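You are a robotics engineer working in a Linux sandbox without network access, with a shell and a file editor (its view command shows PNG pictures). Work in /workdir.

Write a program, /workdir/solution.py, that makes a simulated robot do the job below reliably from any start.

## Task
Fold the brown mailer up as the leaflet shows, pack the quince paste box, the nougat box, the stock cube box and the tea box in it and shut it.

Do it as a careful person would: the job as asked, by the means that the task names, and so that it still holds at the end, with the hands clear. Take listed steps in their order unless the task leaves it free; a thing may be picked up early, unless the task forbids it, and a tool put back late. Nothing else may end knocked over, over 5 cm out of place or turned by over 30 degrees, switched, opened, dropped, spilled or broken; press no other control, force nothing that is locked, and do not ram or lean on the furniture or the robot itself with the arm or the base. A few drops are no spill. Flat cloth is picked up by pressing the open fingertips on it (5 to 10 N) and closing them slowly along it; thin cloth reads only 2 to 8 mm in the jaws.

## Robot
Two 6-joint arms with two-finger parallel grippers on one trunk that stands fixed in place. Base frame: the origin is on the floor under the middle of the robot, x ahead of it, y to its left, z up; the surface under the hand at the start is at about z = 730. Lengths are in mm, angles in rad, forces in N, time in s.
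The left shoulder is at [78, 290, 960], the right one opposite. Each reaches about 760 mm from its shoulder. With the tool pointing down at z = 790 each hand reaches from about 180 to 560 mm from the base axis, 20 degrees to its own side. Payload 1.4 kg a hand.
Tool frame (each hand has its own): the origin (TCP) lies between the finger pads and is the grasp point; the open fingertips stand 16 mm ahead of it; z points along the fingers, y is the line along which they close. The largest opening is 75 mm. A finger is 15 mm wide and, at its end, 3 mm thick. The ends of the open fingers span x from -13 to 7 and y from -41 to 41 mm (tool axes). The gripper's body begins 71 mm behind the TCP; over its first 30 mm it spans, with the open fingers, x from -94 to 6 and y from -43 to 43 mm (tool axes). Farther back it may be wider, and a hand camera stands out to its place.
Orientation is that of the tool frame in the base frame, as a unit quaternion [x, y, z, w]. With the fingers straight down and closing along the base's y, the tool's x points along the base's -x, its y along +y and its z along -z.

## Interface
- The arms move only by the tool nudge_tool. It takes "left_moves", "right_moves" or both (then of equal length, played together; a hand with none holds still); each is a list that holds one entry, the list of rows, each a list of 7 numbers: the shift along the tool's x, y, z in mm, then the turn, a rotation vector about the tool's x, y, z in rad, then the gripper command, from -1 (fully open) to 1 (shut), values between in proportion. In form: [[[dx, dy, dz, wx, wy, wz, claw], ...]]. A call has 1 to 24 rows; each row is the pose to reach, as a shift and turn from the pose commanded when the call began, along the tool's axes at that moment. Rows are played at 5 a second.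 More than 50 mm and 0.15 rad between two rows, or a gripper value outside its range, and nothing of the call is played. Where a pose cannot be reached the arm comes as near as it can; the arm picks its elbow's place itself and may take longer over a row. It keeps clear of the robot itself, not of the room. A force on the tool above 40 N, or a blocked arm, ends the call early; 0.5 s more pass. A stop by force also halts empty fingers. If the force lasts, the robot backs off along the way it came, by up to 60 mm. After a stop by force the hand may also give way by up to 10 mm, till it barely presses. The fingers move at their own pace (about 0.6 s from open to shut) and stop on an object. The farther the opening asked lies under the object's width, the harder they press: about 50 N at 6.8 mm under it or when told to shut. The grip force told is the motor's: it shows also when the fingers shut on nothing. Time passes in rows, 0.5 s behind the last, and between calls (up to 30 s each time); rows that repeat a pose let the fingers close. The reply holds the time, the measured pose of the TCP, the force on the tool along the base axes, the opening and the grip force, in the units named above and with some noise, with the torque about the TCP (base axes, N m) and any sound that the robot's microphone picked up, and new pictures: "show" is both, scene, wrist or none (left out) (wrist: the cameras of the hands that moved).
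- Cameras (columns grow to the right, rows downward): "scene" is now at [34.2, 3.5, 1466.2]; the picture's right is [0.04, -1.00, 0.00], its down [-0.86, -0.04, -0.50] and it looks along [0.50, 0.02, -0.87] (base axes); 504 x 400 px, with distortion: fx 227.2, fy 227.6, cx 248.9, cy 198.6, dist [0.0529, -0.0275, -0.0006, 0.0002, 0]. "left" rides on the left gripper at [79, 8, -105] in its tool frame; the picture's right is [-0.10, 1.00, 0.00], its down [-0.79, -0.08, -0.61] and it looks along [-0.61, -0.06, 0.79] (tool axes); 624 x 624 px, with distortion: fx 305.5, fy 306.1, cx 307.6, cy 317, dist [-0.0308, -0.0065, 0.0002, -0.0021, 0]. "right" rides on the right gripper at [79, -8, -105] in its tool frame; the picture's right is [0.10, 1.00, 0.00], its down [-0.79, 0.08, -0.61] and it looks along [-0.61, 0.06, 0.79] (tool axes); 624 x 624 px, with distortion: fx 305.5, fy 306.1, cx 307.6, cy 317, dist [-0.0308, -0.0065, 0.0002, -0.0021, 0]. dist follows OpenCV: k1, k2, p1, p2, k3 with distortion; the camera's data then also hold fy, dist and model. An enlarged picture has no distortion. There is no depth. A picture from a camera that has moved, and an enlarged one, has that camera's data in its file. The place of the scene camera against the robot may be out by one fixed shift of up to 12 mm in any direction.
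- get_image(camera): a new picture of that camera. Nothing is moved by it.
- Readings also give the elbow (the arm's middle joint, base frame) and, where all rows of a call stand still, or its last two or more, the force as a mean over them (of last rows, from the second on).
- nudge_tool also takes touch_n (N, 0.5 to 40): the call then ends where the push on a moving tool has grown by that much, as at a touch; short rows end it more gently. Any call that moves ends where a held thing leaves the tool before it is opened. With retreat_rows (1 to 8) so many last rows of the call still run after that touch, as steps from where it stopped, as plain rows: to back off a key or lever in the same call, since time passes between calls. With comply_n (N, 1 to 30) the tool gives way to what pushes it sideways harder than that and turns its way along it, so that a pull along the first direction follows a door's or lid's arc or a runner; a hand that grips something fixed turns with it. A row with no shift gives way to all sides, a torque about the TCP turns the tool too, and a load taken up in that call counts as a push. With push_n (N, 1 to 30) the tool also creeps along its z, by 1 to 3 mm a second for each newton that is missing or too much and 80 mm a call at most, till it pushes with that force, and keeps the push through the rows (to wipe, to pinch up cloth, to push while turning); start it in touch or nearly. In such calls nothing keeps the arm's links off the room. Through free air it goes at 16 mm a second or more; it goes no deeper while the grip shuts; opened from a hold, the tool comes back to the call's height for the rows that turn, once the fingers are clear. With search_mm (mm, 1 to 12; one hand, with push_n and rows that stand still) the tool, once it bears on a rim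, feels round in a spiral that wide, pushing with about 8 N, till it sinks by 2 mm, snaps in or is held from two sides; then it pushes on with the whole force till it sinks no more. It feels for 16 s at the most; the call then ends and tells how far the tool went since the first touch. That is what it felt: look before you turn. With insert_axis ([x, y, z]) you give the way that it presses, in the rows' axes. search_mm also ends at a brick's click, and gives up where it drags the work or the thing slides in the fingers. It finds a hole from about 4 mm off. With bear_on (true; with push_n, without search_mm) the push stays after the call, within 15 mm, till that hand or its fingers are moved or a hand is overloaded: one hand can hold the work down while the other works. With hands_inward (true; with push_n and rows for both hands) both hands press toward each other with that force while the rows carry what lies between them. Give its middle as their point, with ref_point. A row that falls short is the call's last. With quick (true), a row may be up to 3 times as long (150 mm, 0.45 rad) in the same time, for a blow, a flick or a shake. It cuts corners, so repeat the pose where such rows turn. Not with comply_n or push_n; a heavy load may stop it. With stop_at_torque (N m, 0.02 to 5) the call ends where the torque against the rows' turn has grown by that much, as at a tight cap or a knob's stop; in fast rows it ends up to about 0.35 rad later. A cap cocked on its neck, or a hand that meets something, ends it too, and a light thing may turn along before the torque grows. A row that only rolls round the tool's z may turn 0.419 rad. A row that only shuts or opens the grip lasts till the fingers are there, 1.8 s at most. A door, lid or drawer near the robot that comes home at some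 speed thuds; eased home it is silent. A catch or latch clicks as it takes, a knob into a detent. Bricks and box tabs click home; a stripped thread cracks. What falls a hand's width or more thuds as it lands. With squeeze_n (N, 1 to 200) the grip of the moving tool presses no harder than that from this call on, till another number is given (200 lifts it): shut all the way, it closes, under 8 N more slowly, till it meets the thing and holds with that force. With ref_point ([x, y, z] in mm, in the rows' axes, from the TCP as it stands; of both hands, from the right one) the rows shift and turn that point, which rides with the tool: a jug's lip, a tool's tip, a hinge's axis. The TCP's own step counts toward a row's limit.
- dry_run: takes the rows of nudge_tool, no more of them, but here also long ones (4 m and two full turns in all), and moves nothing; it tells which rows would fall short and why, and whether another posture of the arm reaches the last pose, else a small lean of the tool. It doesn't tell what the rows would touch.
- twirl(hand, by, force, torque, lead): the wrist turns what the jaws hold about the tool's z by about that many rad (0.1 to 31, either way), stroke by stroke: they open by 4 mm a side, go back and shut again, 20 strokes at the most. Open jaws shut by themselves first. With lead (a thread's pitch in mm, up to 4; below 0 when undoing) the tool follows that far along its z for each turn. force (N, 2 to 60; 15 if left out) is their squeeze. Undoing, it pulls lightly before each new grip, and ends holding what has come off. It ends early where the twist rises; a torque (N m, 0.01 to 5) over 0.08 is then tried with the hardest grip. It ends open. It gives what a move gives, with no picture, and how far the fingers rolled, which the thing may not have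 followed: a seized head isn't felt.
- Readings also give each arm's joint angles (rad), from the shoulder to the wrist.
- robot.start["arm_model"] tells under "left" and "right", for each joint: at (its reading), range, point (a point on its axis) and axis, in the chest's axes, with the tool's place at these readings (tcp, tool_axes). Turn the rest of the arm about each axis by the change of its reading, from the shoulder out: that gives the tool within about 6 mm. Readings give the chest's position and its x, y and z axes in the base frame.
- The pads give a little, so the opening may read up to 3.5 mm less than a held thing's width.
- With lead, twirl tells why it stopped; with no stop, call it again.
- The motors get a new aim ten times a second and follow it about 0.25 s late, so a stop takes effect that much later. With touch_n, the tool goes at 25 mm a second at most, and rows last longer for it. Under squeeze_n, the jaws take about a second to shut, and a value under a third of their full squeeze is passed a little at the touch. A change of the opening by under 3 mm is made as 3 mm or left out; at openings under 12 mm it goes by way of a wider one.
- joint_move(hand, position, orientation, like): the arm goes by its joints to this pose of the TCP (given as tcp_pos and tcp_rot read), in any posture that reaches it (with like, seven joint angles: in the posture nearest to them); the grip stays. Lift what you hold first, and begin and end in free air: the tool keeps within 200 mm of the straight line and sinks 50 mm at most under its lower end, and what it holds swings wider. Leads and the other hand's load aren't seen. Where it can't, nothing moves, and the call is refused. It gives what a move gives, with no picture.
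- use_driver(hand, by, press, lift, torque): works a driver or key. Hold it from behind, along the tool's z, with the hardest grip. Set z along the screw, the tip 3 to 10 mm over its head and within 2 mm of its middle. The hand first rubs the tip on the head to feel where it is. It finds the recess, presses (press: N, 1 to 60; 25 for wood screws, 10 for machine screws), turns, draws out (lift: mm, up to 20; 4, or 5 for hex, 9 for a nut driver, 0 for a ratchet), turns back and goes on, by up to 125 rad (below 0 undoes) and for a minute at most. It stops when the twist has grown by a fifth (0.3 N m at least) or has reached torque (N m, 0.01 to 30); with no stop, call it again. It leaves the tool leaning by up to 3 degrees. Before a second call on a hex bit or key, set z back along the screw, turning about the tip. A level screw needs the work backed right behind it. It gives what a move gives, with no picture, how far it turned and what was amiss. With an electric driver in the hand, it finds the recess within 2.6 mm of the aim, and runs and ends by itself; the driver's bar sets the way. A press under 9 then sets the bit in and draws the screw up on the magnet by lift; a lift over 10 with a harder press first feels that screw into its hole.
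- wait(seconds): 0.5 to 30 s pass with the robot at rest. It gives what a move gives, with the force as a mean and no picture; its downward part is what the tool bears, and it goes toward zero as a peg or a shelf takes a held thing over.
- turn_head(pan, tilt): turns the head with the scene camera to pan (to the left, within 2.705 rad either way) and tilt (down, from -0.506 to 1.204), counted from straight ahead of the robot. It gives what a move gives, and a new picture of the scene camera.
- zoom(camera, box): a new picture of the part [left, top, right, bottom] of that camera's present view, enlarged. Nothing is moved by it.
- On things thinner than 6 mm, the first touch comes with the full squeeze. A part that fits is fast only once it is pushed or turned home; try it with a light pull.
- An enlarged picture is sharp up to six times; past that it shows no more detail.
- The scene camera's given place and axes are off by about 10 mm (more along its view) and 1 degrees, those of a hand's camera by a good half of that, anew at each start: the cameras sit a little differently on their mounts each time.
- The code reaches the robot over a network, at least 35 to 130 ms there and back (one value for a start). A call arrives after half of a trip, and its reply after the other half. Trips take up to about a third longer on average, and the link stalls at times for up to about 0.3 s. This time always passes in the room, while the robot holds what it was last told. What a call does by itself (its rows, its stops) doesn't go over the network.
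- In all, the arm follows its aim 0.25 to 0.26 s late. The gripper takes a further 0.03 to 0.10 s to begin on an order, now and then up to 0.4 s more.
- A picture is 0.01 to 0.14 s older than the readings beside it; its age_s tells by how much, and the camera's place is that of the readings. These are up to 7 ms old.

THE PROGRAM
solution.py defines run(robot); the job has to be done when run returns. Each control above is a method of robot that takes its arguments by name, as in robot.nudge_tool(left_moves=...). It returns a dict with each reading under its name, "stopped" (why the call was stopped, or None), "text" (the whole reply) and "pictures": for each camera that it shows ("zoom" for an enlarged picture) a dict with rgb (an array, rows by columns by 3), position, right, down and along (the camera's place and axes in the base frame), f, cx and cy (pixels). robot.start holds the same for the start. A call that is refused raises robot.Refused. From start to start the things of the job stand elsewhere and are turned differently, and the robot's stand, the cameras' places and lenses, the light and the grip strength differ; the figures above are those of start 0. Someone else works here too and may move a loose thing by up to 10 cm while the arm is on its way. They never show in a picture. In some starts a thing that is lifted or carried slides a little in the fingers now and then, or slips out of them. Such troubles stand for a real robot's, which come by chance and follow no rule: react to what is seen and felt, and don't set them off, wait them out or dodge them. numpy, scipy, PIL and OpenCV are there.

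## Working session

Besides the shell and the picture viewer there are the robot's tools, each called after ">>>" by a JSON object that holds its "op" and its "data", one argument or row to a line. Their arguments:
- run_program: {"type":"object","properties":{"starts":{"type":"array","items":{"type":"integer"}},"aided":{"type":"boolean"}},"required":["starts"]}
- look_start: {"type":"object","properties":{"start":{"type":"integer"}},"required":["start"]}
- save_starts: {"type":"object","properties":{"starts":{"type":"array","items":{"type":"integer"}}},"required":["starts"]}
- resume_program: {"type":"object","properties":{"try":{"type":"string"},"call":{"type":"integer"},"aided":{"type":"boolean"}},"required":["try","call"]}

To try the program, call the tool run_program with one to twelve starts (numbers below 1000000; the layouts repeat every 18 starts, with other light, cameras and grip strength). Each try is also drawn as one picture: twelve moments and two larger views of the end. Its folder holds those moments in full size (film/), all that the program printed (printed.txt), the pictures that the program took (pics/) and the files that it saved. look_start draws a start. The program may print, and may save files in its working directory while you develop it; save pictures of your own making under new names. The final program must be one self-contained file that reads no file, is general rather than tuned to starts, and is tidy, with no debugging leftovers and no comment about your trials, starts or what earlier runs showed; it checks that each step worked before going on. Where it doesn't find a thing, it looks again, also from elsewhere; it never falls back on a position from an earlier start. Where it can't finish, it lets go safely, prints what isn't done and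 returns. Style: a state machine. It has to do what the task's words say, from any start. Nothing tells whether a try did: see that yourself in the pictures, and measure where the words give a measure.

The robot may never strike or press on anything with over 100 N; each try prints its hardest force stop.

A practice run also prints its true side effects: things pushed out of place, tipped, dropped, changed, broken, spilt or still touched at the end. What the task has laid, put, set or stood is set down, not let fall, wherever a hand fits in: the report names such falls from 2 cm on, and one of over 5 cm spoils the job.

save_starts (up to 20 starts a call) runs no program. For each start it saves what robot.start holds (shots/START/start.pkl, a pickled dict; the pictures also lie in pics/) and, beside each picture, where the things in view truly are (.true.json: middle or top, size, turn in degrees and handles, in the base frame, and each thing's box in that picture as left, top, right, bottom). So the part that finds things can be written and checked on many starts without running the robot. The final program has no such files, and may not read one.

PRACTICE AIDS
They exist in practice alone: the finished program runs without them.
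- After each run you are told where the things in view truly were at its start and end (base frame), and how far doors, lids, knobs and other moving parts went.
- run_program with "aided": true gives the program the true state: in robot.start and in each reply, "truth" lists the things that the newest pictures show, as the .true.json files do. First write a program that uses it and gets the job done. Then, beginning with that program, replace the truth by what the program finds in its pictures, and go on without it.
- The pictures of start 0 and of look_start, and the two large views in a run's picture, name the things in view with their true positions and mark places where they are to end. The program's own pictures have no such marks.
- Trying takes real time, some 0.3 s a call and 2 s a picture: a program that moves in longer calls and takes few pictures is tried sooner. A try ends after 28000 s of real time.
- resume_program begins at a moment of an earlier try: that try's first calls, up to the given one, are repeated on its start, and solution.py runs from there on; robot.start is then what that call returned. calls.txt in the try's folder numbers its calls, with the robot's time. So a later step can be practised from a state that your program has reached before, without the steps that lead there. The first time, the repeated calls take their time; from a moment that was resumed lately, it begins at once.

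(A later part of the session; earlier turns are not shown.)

>>> {"op": "resume_program", "data": {
  "try": "061_start11",
  "call": 263,
  "aided": true
}}

```text
start 11: the program crashed; ended at 585 s after 28 calls; force stops 0; side effects: none; picture: runs/062_start11/film.png
truly, at the start (base frame, mm): brown mailer middle [392.0, 9.0, 731.0], turned -80.0 degrees; quince paste box middle [584.0, 423.0, 739.0], turned 153.0 degrees; brown mailer inside top [396.0, 10.0, 733.0], turned -80.0 degrees; nougat box middle [426.0, -305.0, 739.0], turned -129.0 degrees; stock cube box middle [591.0, 259.0, 739.0], turned -99.0 degrees; tea box middle [580.0, -180.0, 739.0], turned -139.0 degrees; brown mailer left inner wall middle [360.0, 197.0, 731.0], turned to 0.0 degrees (shut 90.0, open 0.0); brown mailer left wall top middle [365.0, 166.0, 731.0], turned to 0.0 degrees (shut 90.0, open 0.0); brown mailer left outer wall middle [370.0, 135.0, 731.0], turned to -0.0 degrees (shut 90.0, open 0.0); brown mailer left front ear middle [289.0, 113.0, 731.0], turned to -0.0 degrees (shut 90.0, open 0.0); brown mailer left back ear middle [454.0, 142.0, 731.0], turned to 0.0 degrees (shut 90.0, open 0.0); brown mailer right front ear middle [330.0, -123.0, 731.0], turned to -0.0 degrees (shut 90.0, open 0.0); brown mailer front wall middle [309.0, -5.0, 731.0], turned to 0.0 degrees (shut 90.0, open 0.0); brown mailer right outer wall middle [414.0, -116.0, 731.0], turned to -0.0 degrees (shut 90.0, open 0.0); brown mailer left lid wing middle [541.0, 145.0, 731.0], turned to 0.0 degrees (shut 90.0, open 0.0); brown mailer right wall top middle [419.0, -147.0, 731.0], turned to 0.0 degrees (shut 90.0, open 0.0)
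truly, at the end (base frame, mm): brown mailer middle [405.0, 1.0, 731.0], turned -90.0 degrees; quince paste box middle [404.0, 36.0, 742.0], turned 180.0 degrees; brown mailer inside top [409.0, 1.0, 733.0], turned -90.0 degrees; nougat box middle [383.0, 2.0, 761.0], turned -94.0 degrees; stock cube box middle [429.0, -18.0, 761.0], turned 82.0 degrees; tea box middle [411.0, -36.0, 742.0], turned 180.0 degrees; brown mailer tuck flap middle [444.0, 1.0, 918.0], turned to 37.2 degrees (shut 90.0, open 0.0); brown mailer lid middle [460.0, 1.0, 843.0], turned to 1.1 degrees (shut 90.0, open 0.0); brown mailer right lid wing middle [452.0, -105.0, 844.0], turned to 25.3 degrees (shut 90.0, open 0.0); brown mailer left lid wing middle [451.0, 107.0, 844.0], turned to 24.7 degrees (shut 90.0, open 0.0); brown mailer right wall top middle [405.0, -94.0, 789.0], turned to 81.2 degrees (shut 90.0, open 0.0); brown mailer left wall top middle [405.0, 96.0, 789.0], turned to 81.1 degrees (shut 90.0, open 0.0); brown mailer back wall middle [461.0, 1.0, 760.0], turned to 90.1 degrees (shut 90.0, open 0.0); brown mailer front wall middle [348.0, 1.0, 760.0], turned to 89.9 degrees (shut 90.0, open 0.0); brown mailer right inner wall middle [405.0, -90.0, 762.0], turned to 98.0 degrees (shut 90.0, open 0.0); brown mailer right outer wall middle [405.0, -97.0, 760.0], turned to 89.6 degrees (shut 90.0, open 0.0)
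truly, parts that move: brown mailer left inner wall turns from 90 (shut) to 0 (open) degrees: 0 at the start, 0 to 98.1 on the way, 98.1 at the end; brown mailer left wall top turns from 90 (shut) to 0 (open) degrees: 0 at the start, 0 to 81.1 on the way, 81.1 at the end; brown mailer left outer wall turns from 90 (shut) to 0 (open) degrees: -0 at the start, -0 to 89.6 on the way, 89.6 at the end; brown mailer left front ear turns from 90 (shut) to 0 (open) degrees: -0 at the start, -0 to 89.5 on the way, 89.5 at the end; brown mailer left back ear turns from 90 (shut) to 0 (open) degrees: 0 at the start, 0 to 0 on the way, 0 at the end; brown mailer right front ear turns from 90 (shut) to 0 (open) degrees: -0 at the start, -0 to 89.5 on the way, 89.5 at the end; brown mailer front wall turns from 90 (shut) to 0 (open) degrees: 0 at the start, 0 to 90.8 on the way, 89.9 at the end; brown mailer right outer wall turns from 90 (shut) to 0 (open) degrees: -0 at the start, -0 to 89.8 on the way, 89.6 at the end
held 2.4
wing tip [-81.  54. 122.] lag [-18.  24.   6.] F [-6.  4.  1.] [268]  [410.0, -3.0, 732.0] -92.0 1 front=90 Lwing=54 lid=9
out tip [-466. -122.  217.] lag [ 1. -0.  3.] F [ 1. -2. -1.] [271]  [407.0, -1.0, 731.0] -90.0 0 back=91 front=89 Rwing=1
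wing fit [410.8   0. ] -90.6 moved [2.7 1. ] {'lid': 4, 'Lwing': 59} share 0.77 [274]  [407.0, -1.0, 731.0] -90.0 0 Lwing=25 Rwing=1
held 2.6
wing tip [ 81.  53. 121.] lag [18. 23.  5.] F [6. 2. 1.] [279]  [408.0, 3.0, 732.0] -88.0 0 front=90 lid=6 Rwing=55
out tip [ 471. -115.  215.] lag [-0.  1.  1.] F [ 0.  0. -0.] [282]  [404.0, 1.0, 732.0] -90.0 0 back=91 front=90 Lwing=25 lid=2
wings fit [408.2   1.3] -90.8 moved [-1.3 -2.6] {'lid': 4, 'Lwing': 27, 'Rwing': 47} share 0.82 [285]  [404.0, 1.0, 731.0] -90.0 0 Lwing=25 Rwing=25
CHECKPOINT wings call 285
tuck 2.2
tuck tip [ 11.  28. 168.] lag [ 1. -2. -5.] F [-0.  0.  3.] [289]  [406.0, 1.0, 731.0] -90.0 0 back=90 front=90 Lwing=25 lid=4 Rwing=25 tuck=76
out tip [ 10.   5. 229.] lag [ 0. -0. -1.] F [ 0.  1. -0.] [291]  [405.0, 1.0, 731.0] -90.0 0 back=90 front=90 Lwing=25 Rwing=25 tuck=37
CHECKPOINT tuck call 291
Traceback (most recent call last):
  File "solution.py", line 1351, in run
    shut(job, 'right')
    ~~~~^^^^^^^^^^^^^^
  File "solution.py", line 1319, in shut
    rig.play(job.reach(hand, shifted(A, UP * 35), W).line(A, step=10))
             ~~~~~~~~~^^^^^^^^^^^^^^^^^^^^^^^^^^^^^^
  File "solution.py", line 868, in reach
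    raise Trouble(f"the {hand} hand cannot reach {goal[:3, 3].round()}")
<run_path>.Trouble: the right hand cannot reach [466.  -1. 981.]
```

View /workdir/runs/062_start11/sheet0.png

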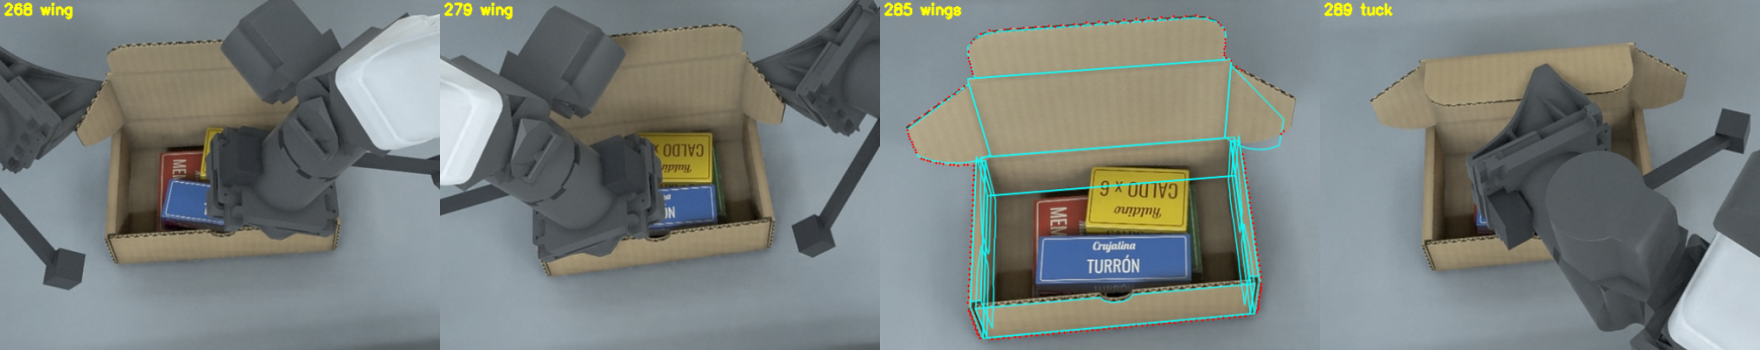

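```bash
cd /workdir/dev; ls -la; cat bd.sh build.sh; wc -l *.py | tail -80
```

```text
total 388
drwxr-xr-x 2 agent agent  4096 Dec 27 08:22 .
drwxr-xr-x 8 agent agent  4096 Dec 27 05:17 ..
-rw-r--r-- 1 agent agent  2250 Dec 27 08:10 a_math.py
-rw-r--r-- 1 agent agent  7434 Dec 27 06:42 b_arm.py
-rw-r--r-- 1 agent agent   120 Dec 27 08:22 bd.sh
-rw-r--r-- 1 agent agent   160 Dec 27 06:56 build.sh
-rw-r--r-- 1 agent agent  8369 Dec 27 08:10 c_rig.py
-rw-r--r-- 1 agent agent  3448 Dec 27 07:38 d_view.py
-rw-r--r-- 1 agent agent  1258 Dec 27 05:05 e1.py
-rw-r--r-- 1 agent agent  1892 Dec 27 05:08 e2.py
-rw-r--r-- 1 agent agent  9871 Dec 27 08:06 e_blank.py
-rw-r--r-- 1 agent agent   728 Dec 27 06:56 e_room.py
-rw-r--r-- 1 agent agent  1975 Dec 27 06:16 f_boxes.py
-rw-r--r-- 1 agent agent  2811 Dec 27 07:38 f_cal.py
-rw-r--r-- 1 agent agent  5190 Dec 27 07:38 g_job0.py
-rw-r--r-- 1 agent agent  2380 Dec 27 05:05 kin.py
-rw-r--r-- 1 agent agent 34603 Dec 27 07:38 lib.py
-rw-r--r-- 1 agent agent  1310 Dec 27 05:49 m1.py
-rw-r--r-- 1 agent agent  1042 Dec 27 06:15 m2.py
-rw-r--r-- 1 agent agent   109 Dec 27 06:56 mklib.sh
-rw-r--r-- 1 agent agent  2214 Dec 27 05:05 mot0.py
-rw-r--r-- 1 agent agent  6966 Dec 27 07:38 old_e_blank.py
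-rw-r--r-- 1 agent agent  2803 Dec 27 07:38 old_f_cal.py
-rw-r--r-- 1 agent agent  1203 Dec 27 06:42 r1.py
-rw-r--r-- 1 agent agent   777 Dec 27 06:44 r2.py
-rw-r--r-- 1 agent agent  1158 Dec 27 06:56 r3.py
-rw-r--r-- 1 agent agent   439 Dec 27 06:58 r4.py
-rw-r--r-- 1 agent agent   802 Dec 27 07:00 r5.py
-rw-r--r-- 1 agent agent  1038 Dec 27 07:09 r6.py
-rw-r--r-- 1 agent agent   931 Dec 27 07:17 r7.py
-rw-r--r-- 1 agent agent  1175 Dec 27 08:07 r8.py
-rw-r--r-- 1 agent agent   899 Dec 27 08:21 r9.py
-rw-r--r-- 1 agent agent  5990 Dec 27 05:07 vis0.py
-rw-r--r-- 1 agent agent  1588 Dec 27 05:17 x1.py
-rw-r--r-- 1 agent agent  1842 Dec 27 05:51 x10.py
-rw-r--r-- 1 agent agent  1865 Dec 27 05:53 x11.py
-rw-r--r-- 1 agent agent  1280 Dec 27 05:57 x12.py
-rw-r--r-- 1 agent agent  2224 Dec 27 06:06 x13.py
-rw-r--r-- 1 agent agent  1648 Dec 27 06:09 x14.py
-rw-r--r-- 1 agent agent  2774 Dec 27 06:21 x15.py
-rw-r--r-- 1 agent agent  1874 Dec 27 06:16 x16.py
-rw-r--r-- 1 agent agent  1600 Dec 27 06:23 x17.py
-rw-r--r-- 1 agent agent  2197 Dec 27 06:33 x18.py
-rw-r--r-- 1 agent agent  2064 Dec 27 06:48 x19.py
-rw-r--r-- 1 agent agent  1485 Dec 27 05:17 x2.py
-rw-r--r-- 1 agent agent   885 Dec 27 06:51 x20.py
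-rw-r--r-- 1 agent agent   928 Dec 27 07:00 x21.py
-rw-r--r-- 1 agent agent   568 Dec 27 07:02 x22.py
-rw-r--r-- 1 agent agent  2878 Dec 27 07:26 x23.py
-rw-r--r-- 1 agent agent   791 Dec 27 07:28 x24.py
-rw-r--r-- 1 agent agent   617 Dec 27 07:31 x25.py
-rw-r--r-- 1 agent agent  1880 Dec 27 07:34 x26.py
-rw-r--r-- 1 agent agent  1532 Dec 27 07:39 x27.py
-rw-r--r-- 1 agent agent   768 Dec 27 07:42 x28.py
-rw-r--r-- 1 agent agent   564 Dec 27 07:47 x29.py
-rw-r--r-- 1 agent agent  1642 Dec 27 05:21 x3.py
-rw-r--r-- 1 agent agent   790 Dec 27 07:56 x30.py
-rw-r--r-- 1 agent agent  1558 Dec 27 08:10 x31.py
-rw-r--r-- 1 agent agent  1068 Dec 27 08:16 x32.py
-rw-r--r-- 1 agent agent   800 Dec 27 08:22 x33.py
-rw-r--r-- 1 agent agent  2507 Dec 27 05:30 x4.py
-rw-r--r-- 1 agent agent  1703 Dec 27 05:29 x5.py
-rw-r--r-- 1 agent agent  1555 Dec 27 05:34 x6.py
-rw-r--r-- 1 agent agent  2431 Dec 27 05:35 x7.py
-rw-r--r-- 1 agent agent  2315 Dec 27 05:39 x8.py
-rw-r--r-- 1 agent agent  2935 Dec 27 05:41 x9.py
-rw-r--r-- 1 agent agent  5100 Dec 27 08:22 y_close.py
-rw-r--r-- 1 agent agent  2500 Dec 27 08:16 y_pack.py
-rw-r--r-- 1 agent agent  3732 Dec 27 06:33 y_prim.py
-rw-r--r-- 1 agent agent  1154 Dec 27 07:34 y_prop.py
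-rw-r--r-- 1 agent agent  1364 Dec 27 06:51 y_roll.py
-rw-r--r-- 1 agent agent  1341 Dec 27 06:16 y_shift.py
-rw-r--r-- 1 agent agent  4724 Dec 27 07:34 y_side.py
-rw-r--r-- 1 agent agent  3226 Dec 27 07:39 y_side2.py
-rw-r--r-- 1 agent agent  2705 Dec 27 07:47 y_side3.py
-rw-r--r-- 1 agent agent  4819 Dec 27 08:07 y_side4.py
-rw-r--r-- 1 agent agent  5399 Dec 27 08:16 z_dev.py
sh build.sh g_job0.py z_dev.py y_roll.py y_side.py y_prop.py y_side2.py y_side3.py y_side4.py y_pack.py y_close.py "$@"
cd /workdir/dev; cat a_math.py b_arm.py c_rig.py d_view.py e_blank.py e_room.py f_cal.py f_boxes.py "$@" > ../solution.py; python3 -m py_compile ../solution.py
   103 a_math.py
   141 b_arm.py
   180 c_rig.py
    73 d_view.py
    13 e1.py
    29 e2.py
   191 e_blank.py
    15 e_room.py
    37 f_boxes.py
    54 f_cal.py
   106 g_job0.py
    59 kin.py
   753 lib.py
    20 m1.py
    17 m2.py
    41 mot0.py
   143 old_e_blank.py
    54 old_f_cal.py
    19 r1.py
    13 r2.py
    16 r3.py
     9 r4.py
    11 r5.py
    14 r6.py
    15 r7.py
    19 r8.py
    14 r9.py
    98 vis0.py
    29 x1.py
    25 x10.py
    25 x11.py
    21 x12.py
    32 x13.py
    27 x14.py
    41 x15.py
    27 x16.py
    21 x17.py
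    30 x18.py
    33 x19.py
    24 x2.py
    13 x20.py
    17 x21.py
    10 x22.py
    45 x23.py
    14 x24.py
    10 x25.py
    28 x26.py
    28 x27.py
    12 x28.py
    13 x29.py
    28 x3.py
    13 x30.py
    29 x31.py
    19 x32.py
    15 x33.py
    42 x4.py
    22 x5.py
    26 x6.py
    43 x7.py
    35 x8.py
    49 x9.py
    75 y_close.py
    34 y_pack.py
    45 y_prim.py
    19 y_prop.py
    21 y_roll.py
    19 y_shift.py
    67 y_side.py
    44 y_side2.py
    34 y_side3.py
    67 y_side4.py
    78 z_dev.py
  3606 total
```

```bash
cd /workdir/dev; cat a_math.py b_arm.py c_rig.py
```

```text
import math
import re

import cv2
import numpy as np
from scipy.ndimage import map_coordinates
from scipy.optimize import least_squares
from scipy.spatial.transform import Rotation

TABLE = 730.0
UP = np.array([0.0, 0.0, 1.0])
DOWN = np.diag([-1.0, 1.0, -1.0])
SIDE = {"left": 1, "right": -1}
OTHER = {"left": "right", "right": "left"}


# ---------------------------------------------------------------- geometry

def unit(v):
    v = np.asarray(v, float)
    return v / np.linalg.norm(v)


def rot(v):
    """Rotation matrix of a rotation vector."""
    return cv2.Rodrigues(np.array(v, float))[0]


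def log(R):
    """Rotation vector of a rotation matrix."""
    w = np.array([R[2, 1] - R[1, 2], R[0, 2] - R[2, 0], R[1, 0] - R[0, 1]]) / 2
    s, c = math.sqrt(w @ w), (R[0, 0] + R[1, 1] + R[2, 2] - 1) / 2
    if c < -0.9:
        return Rotation.from_matrix(R).as_rotvec()
    return w if s < 1e-9 else w * (math.atan2(s, c) / s)


def pose(R=None, p=(0, 0, 0)):
    T = np.eye(4)
    if R is not None:
        T[:3, :3] = R
    T[:3, 3] = p
    return T


def inv(T):
    return pose(T[:3, :3].T, -T[:3, :3].T @ T[:3, 3])


def carry(T, P):
    return np.asarray(P, float) @ T[:3, :3].T + T[:3, 3]


def twist(x):
    return pose(rot(x[3:]), x[:3])


def hinge(point, axis, angle):
    R = rot(axis * angle)
    return pose(R, point - R @ point)


def shifted(T, d):
    return pose(T[:3, :3], T[:3, 3] + d)


def blend(A, B, t):
    return pose(rot(log(B[:3, :3] @ A[:3, :3].T) * t) @ A[:3, :3], A[:3, 3] * (1 - t) + B[:3, 3] * t)


def gap(A, B):
    """Distance and angle between two poses."""
    return np.linalg.norm(A[:3, 3] - B[:3, 3]), np.linalg.norm(log(A[:3, :3].T @ B[:3, :3]))


def axes(z, x=None, y=None):
    """Orientation with this z axis and, as nearly as possible, this x or y axis."""
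    z = unit(z)
    if x is None:
        x = np.cross(y, z)
    x = unit(x - z * np.dot(x, z))
    return np.c_[x, np.cross(z, x), z]


def flat_pose(x, y, yaw, z):
    return pose(rot([0, 0, yaw]), (x, y, z))


def yaw_of(T):
    return math.atan2(T[1, 0], T[0, 0])


def wrap(a):
    return (a + math.pi) % (2 * math.pi) - math.pi


def cosd(a):
    return math.cos(math.radians(a))


def sind(a):
    return math.sin(math.radians(a))


# ---------------------------------------------------------------- one arm

JOINTS = [0, 1, 3, 4, 5, 6]
REST = np.array([0, 0, np.pi / 2, 0, np.pi / 2, 0])
LINK_MASS = np.array([0.15, 1.47, 0.98, 0.46, 0.35, 0.75])
LINK_CENTRE = np.array([[10, 0, 21], [20, 0, 173], [150, 0, 359], [325, 0, 411], [350, 0, 365], [430, 0, 361.0]])
FLEX = np.radians([0, 0.08, 0, 0.52, 0.9, 0])       # give of each joint under gravity, per N m
STIFFNESS = np.array([80, 80, 80, 10, 10, 10.0])    # of the motors, in N m per rad
FRICTION = np.radians([0.18, 0.55, 0.42, 0.32, 0.42, 0.3])   # how far each joint trails its aim


def read_pose(reply, hand):
    return pose(Rotation.from_quat(reply[hand + "_tcp_rot"]).as_matrix(), reply[hand + "_tcp_pos"])


def camera_pose(picture):
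    return pose(np.c_[unit(picture["right"]), unit(picture["down"]), unit(picture["along"])], picture["position"])


class Arm:
    """Kinematics of an arm as its motors read it, and as it truly is once calibrated."""

    def __init__(self, hand, start):
        self.hand, self.side = hand, SIDE[hand]
        model = start["arm_model"][hand]
        chest = pose(np.array(start["chest axes"]).T.round(), np.round(start["chest position"]))
        at = np.array(model["at"])[JOINTS]
        self.low, self.high = np.array(model["range"])[JOINTS].T
        self.points = carry(chest, np.array(model["point"])[JOINTS])
        self.axes = np.array([unit(a) for a in np.array(model["axis"])[JOINTS]])
        self.tip = chest @ pose(axes(model["tool_axes"][2], x=np.array(model["tool_axes"][0])), model["tcp"])
        links = self.links(2 * REST - at)
        self.points = np.array([carry(L, p) for L, p in zip(links, self.points)])
        self.axes = np.array([(L[:3, :3] @ a).round() for L, a in zip(links, self.axes)])
        self.tip = links[-1] @ self.tip
        self.tip[:3, :3] = self.tip[:3, :3].round()
        self.root = pose(None, self.points[0])
        self.mount = inv(self.nominal(at)) @ camera_pose(start["pictures"][hand])
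        self.set_errors(np.zeros(22))
        self.q = at                                 # the joints as wanted
        self.aim = read_pose(start, hand)           # the pose last commanded
        self.lead = np.zeros(6)                     # the way each joint last went, -1 to 1
        self.force = np.zeros(6)                    # the force and moment that the fingertips are to exert
        self.sent = at                              # the joints last aimed at, friction aside
        self.opening = float(np.clip(start[hand + "_gripper_width"], 0, 75))

    def set_errors(self, x):
        self.errors = np.array(x)
        self.base = self.root @ twist(x[0:6]) @ inv(self.root)
        self.offset = np.r_[0, x[6:10], 0]
        self.flange = twist(x[10:16])
        self.lens = self.mount @ twist(x[16:22])

    def links(self, q):
        T, out = np.eye(4), []
        for point, axis, angle in zip(self.points, self.axes, q - REST):
            T = T @ hinge(point, axis, angle)
            out.append(T)
        return out

    def nominal(self, q):
        return self.links(q)[-1] @ self.tip

    def sag(self, q):
        L = np.array(self.links(q))
        R, t = L[:, :3, :3], L[:, :3, 3]
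        centre = np.einsum("nij,nj->ni", R, LINK_CENTRE + self.points[0]) + t
        point, axis = np.einsum("nij,nj->ni", R, self.points) + t, np.einsum("nij,nj->ni", R, self.axes)
        weight = LINK_MASS * 9.81e-3
        lever = np.cumsum((centre * weight[:, None])[::-1], 0)[::-1] - point * np.cumsum(weight[::-1])[::-1, None]
        return FLEX * (axis[:, 1] * lever[:, 0] - axis[:, 0] * lever[:, 1])

    def tool(self, q=None):
        q = self.q if q is None else q
        return self.base @ self.nominal(q + self.offset + self.sag(q)) @ self.flange

    def jacobian(self, L, at):
        axis = np.einsum("nij,nj->ni", L[:, :3, :3], self.axes)
        point = np.einsum("nij,nj->ni", L[:, :3, :3], self.points) + L[:, :3, 3]
        return np.cross(axis, at - point).T, axis.T

    def strain(self, q, force):
        """How far the joints have to be aimed past q for the fingertips to exert this force (N) and moment (N mm)."""
        if not force.any():
            return np.zeros(6)
        L = np.array(self.links(q))
        return np.vstack(self.jacobian(L, carry(L[-1] @ self.tip, (0, 0, 16)))).T @ force / 1000 / STIFFNESS

    def descend(self, goal, q, steps=40):
        """Joints that bring the nominal chain to the goal, and the miss in mm."""
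        scale = np.array([1, 1, 1, 200, 200, 200.0])
        for _ in range(steps):
            L = np.array(self.links(q))
            T = L[-1] @ self.tip
            miss = np.r_[goal[:3, 3] - T[:3, 3], log(goal[:3, :3] @ T[:3, :3].T)] * scale
            if np.abs(miss).max() < 0.02:
                break
            J = np.vstack(self.jacobian(L, T[:3, 3])) * scale[:, None]
            step = np.linalg.solve(J.T @ J + 20 * np.eye(6), J.T @ miss)
            q = np.clip(q + step * min(1, 0.4 / np.abs(step).max()), self.low + 0.03, self.high - 0.03)
        return q, np.linalg.norm(miss)

    def solve(self, T, q=None):
        """Joint readings at which the tool truly has the pose T, and the miss in mm."""
        goal = inv(self.base) @ T @ inv(self.flange)
        if q is None:
            wrist = carry(goal, (-44, 0, -166)) - self.points[0]
            turn = -self.side * math.atan2(wrist[1], wrist[0])
            q = np.array([turn, 0.6, 1.5, 0.6, 1.57, 0])
            q[5] = min(np.linspace(-1.8, 1.8, 5), key=lambda r: gap(self.nominal(np.r_[q[:5], r]), goal)[1])
        else:
            q = q + self.offset
        bent, miss = self.descend(goal, q)
        q = bent - self.offset - self.sag(bent - self.offset)
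        return q, miss + 200 * np.abs(q - np.clip(q, self.low + 0.02, self.high - 0.02)).sum()

    def balls(self, q, opening):
        """Balls (x, y, z, radius) that stand for the hand, its camera, the wrist and the forearm."""
        L = [self.base @ T for T in self.links(q + self.offset)]
        tool, w = L[5] @ self.tip @ self.flange, opening / 2
        finger = [(0, 1, 12, 5), (-6, 3, 0, 10), (-14, 6, -18, 14), (-10, 12, -45, 17), (-45, 12, -45, 17), (-78, 13, -56, 16)]
        hand = [(x, s * (y + w), z, r) for x, y, z, r in finger for s in (1, -1)]
        hand += [(x, y, -76, 20) for x in (-10, -44, -78) for y in (-29, 0, 29)]
        hand += [(-44, 0, z, 33) for z in (-105, -135, -170)] + [(x, 0, -105, 8) for x in (5, 25, 45, 62)]
        hand = np.array(hand + [(79, 8 * self.side, -105, 18)], float)
        elbow, wrist, knuckle = carry(L[2], self.points[2]), carry(L[2], self.points[3]), self.points[4]
        rest = [(*carry(L[3], knuckle + UP * h), 38) for h in (0, 28)] + [(*wrist, 48)]
        rest += [(*carry(L[3], knuckle + (-40, 0, -10)), 38)] + [(*(wrist + (elbow - wrist) * t), 48) for t in (0.25, 0.5, 0.75)]
        return np.r_[np.c_[carry(tool, hand[:, :3]), hand[:, 3]], rest]

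    def read_joints(self, reply):
        """The joints in a reply, refined by the more finely given poses of the tool and its camera."""
        q = np.array(reply[self.hand + "_joint angles"])[JOINTS]
        T = self.nominal(q)
        T[:3, 3] = reply[self.hand + "_tcp_pos"]
        picture = reply.get("pictures", {}).get(self.hand)
        if picture:
            T[:3, :3] = camera_pose(picture)[:3, :3] @ self.mount[:3, :3].T
        return self.descend(T, q, 3)[0]


# ---------------------------------------------------------------- both arms

class Trouble(Exception):
    """A step did not go as planned."""


def body_room(balls):
    """Clearance of the balls from the plate that carries the arms."""
    outside = np.c_[balls[:, 0] - 160, np.abs(balls[:, 2] - 842) - 12].clip(0)
    return (np.linalg.norm(outside, axis=1) - balls[:, 3]).min()


def room_between(a, b):
    return (np.linalg.norm(a[:, None, :3] - b[None, :, :3], axis=2) - a[:, None, 3] - b[None, :, 3]).min()


def wrench(force):
    """A force, with or without a moment, as six numbers."""
    return np.r_[force, np.zeros(6 - len(force))]


def row_of(start, aim, opening):
    step = inv(start) @ aim
    return [*step[:3, 3].tolist(), *log(step[:3, :3]).tolist(), 1 - opening / 37.5]


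class Track:
    """A motion of one hand under construction: rows of joint readings, finger opening and fingertip force."""

    def __init__(self, arm):
        self.arm, self.rows = arm, []
        self.q, self.opening, self.force = arm.q, arm.opening, arm.force

    def add(self, q, opening=None, force=None):
        self.q = q
        self.opening = self.opening if opening is None else opening
        self.force = self.force if force is None else wrench(force)
        self.rows.append((self.q, self.opening, self.force))
        return self

    def hold(self, rows=1, opening=None):
        for _ in range(rows):
            self.add(self.q, opening)
        return self

    def press(self, force, rows=3):
        """Changes the force evenly, staying in place."""
        for f in np.linspace(self.force, wrench(force), rows + 1)[1:]:
            self.add(self.q, force=f)
        return self

    def line(self, *poses, step=30.0, turn=0.11, opening=None, force=None):
        """Straight lines through the poses; the opening and the force change evenly along the first one."""
        for B in poses:
            A, first = self.arm.tool(self.q), np.r_[self.opening, self.force]
            last = np.r_[self.opening if opening is None else opening, self.force if force is None else wrench(force)]
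            distance, angle = gap(A, B)
            n = max(1, math.ceil(max(distance / step, angle / turn) - 1e-3))
            for i in range(1, n + 1):
                q, miss = self.arm.solve(blend(A, B, i / n), self.q)
                if miss > 3:
                    raise Trouble(f"the {self.arm.hand} hand cannot reach {B[:3, 3].round()}")
                now = first + (last - first) * i / n
                self.add(q, now[0], now[1:])
        return self

    def swing(self, goal, opening=None):
        """A move joint by joint to a pose or to joint readings."""
        if np.shape(goal) == (4, 4):
            T = goal
            goal, miss = self.arm.solve(T)
            if miss > 3:
                raise Trouble(f"the {self.arm.hand} hand cannot reach {T[:3, 3].round()}")
        first = self.q
        tools = [self.arm.nominal(first + (goal - first) * t) for t in np.linspace(0, 1, 9)]
        pace = max(max(d / 38, a / 0.115) for d, a in (gap(A, B) for A, B in zip(tools, tools[1:])))
        n = max(1, math.ceil(8 * max(pace, np.abs(goal - first).max() / 8 / 0.2)))
        for i in range(1, n + 1):
            self.add(first + (goal - first) * i / n, opening)
        return self


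class Rig:
    """Sends tracks to the robot, making up for joint friction, and takes pictures."""

    clicks = slips = 0

    def __init__(self, robot):
        self.robot, self.reply = robot, robot.start
        self.arms = {hand: Arm(hand, robot.start) for hand in SIDE}
        self.scene = {k: v for k, v in robot.start["pictures"]["scene"].items() if k != "rgb"}
        self.size = robot.start["pictures"]["scene"]["rgb"].shape[1::-1]
        self.eye = camera_pose(self.scene)

    def track(self, hand):
        return Track(self.arms[hand])

    def play(self, *tracks, show=None):
        """Plays the tracks together; raises Trouble where a call is stopped by force or falls short."""
        tracks = [t for t in tracks if t.rows]
        sent = {hand: arm.aim for hand, arm in self.arms.items()}
        rows = self.aims(tracks)
        while rows:
            part = self.in_steps(sent, rows)
            moves = {hand + "_moves": [[row_of(sent[hand], *row[hand]) for row, _ in part]] for hand in rows[0]}
            rows = rows[part[-1][1]:]
            self.reply = self.robot.nudge_tool(**moves, **({"show": show} if show and not rows else {}))
            sent.update({hand: aim for hand, (aim, _) in part[-1][0].items()})
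            stopped, text = self.reply["stopped"], self.reply["text"]
            self.clicks += sum(line.count("click") for line in text.split("\n") if line.startswith("heard"))
            if stopped and "held thing" in stopped and self.slips < 40:
                self.slips += 1
                done = int(re.search(r"row (\d+)", stopped).group(1))
                still = {hand: (arm.aim, arm.opening) for hand, arm in self.arms.items()}
                rows = [{**still, **row} for row in [row for row, _ in part[min(done, len(part) - 1):]] + rows]
                sent = {hand: read_pose(self.reply, hand) for hand in SIDE}
            elif stopped or "out of reach" in text:
                for hand in SIDE if stopped else moves:
                    self.take_over(self.arms[hand.split("_")[0]])
                raise Trouble("a move was cut short: " + (stopped or "a pose was out of reach"))
        return self.reply

    @staticmethod
    def in_steps(sent, rows):
        """The first rows cut into steps that a row may take, each with the number of rows done by it."""
        part, before = [], sent
        for done, row in enumerate(rows):
            n = math.ceil(max(max(d / 48, a / 0.143, 1) for d, a in (gap(before[hand], row[hand][0]) for hand in row)))
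            part += [({hand: (blend(before[hand], aim, j / n), w) for hand, (aim, w) in row.items()}, done + (j == n))
                     for j in range(1, n + 1)]
            before = {hand: aim for hand, (aim, _) in row.items()}
        return part[:24]

    @staticmethod
    def aims(tracks):
        """Row by row, the pose and opening to command for each hand."""
        rows = []
        for i in range(max((len(t.rows) for t in tracks), default=0)):
            for track in tracks:
                arm = track.arm
                arm.q, arm.opening, arm.force = track.rows[min(i, len(track.rows) - 1)]
                q = arm.q + arm.strain(arm.q, arm.force)
                arm.lead = np.clip(arm.lead + (q - arm.sent) / (0.5 * FRICTION), -1, 1)
                arm.sent, arm.aim = q, arm.nominal(q + FRICTION * arm.lead)
            rows.append({t.arm.hand: (t.arm.aim, t.arm.opening) for t in tracks})
        return rows

    def take_over(self, arm):
        """Goes on from where the arm reads to be."""
        arm.q, arm.aim = arm.read_joints(self.reply), read_pose(self.reply, arm.hand)
        arm.sent, arm.lead, arm.force = arm.q, np.zeros(6), np.zeros(6)

    def where(self, hand):
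        """The true pose of the tool by the last readings."""
        arm = self.arms[hand]
        return arm.tool(arm.read_joints(self.reply))

    def lag(self, hand):
        """How far the tool is from where it is wanted."""
        return self.where(hand)[:3, 3] - self.arms[hand].tool()[:3, 3]

    def look(self, points, margin=20.0):
        """An enlarged scene picture that holds these points."""
        corners = np.concatenate([np.reshape(points, (-1, 3)) + d for d in np.r_[np.eye(3), -np.eye(3)] * margin])
        xy = project(self.scene, self.eye, corners)
        size = np.array(self.size, float)
        half = size / 2 * np.clip((np.ptp(xy, axis=0) / size).max(), 1 / 6, 1)
        middle = np.clip((xy.min(0) + xy.max(0)) / 2, half, size - half)
        box = np.r_[middle - half, middle + half].round().astype(int).tolist()
        balls = np.concatenate([arm.balls(arm.q, arm.opening) for arm in self.arms.values()])
        return View(self.robot.zoom(camera="scene", box=box)["pictures"]["zoom"], self.eye, balls)

    def hand_view(self, hand):
        """The picture of that hand's camera in the last reply."""
        arm = self.arms[hand]
        view = View(self.reply["pictures"][hand], self.where(hand) @ arm.lens)
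        view.joints = arm.read_joints(self.reply)
        return view
```

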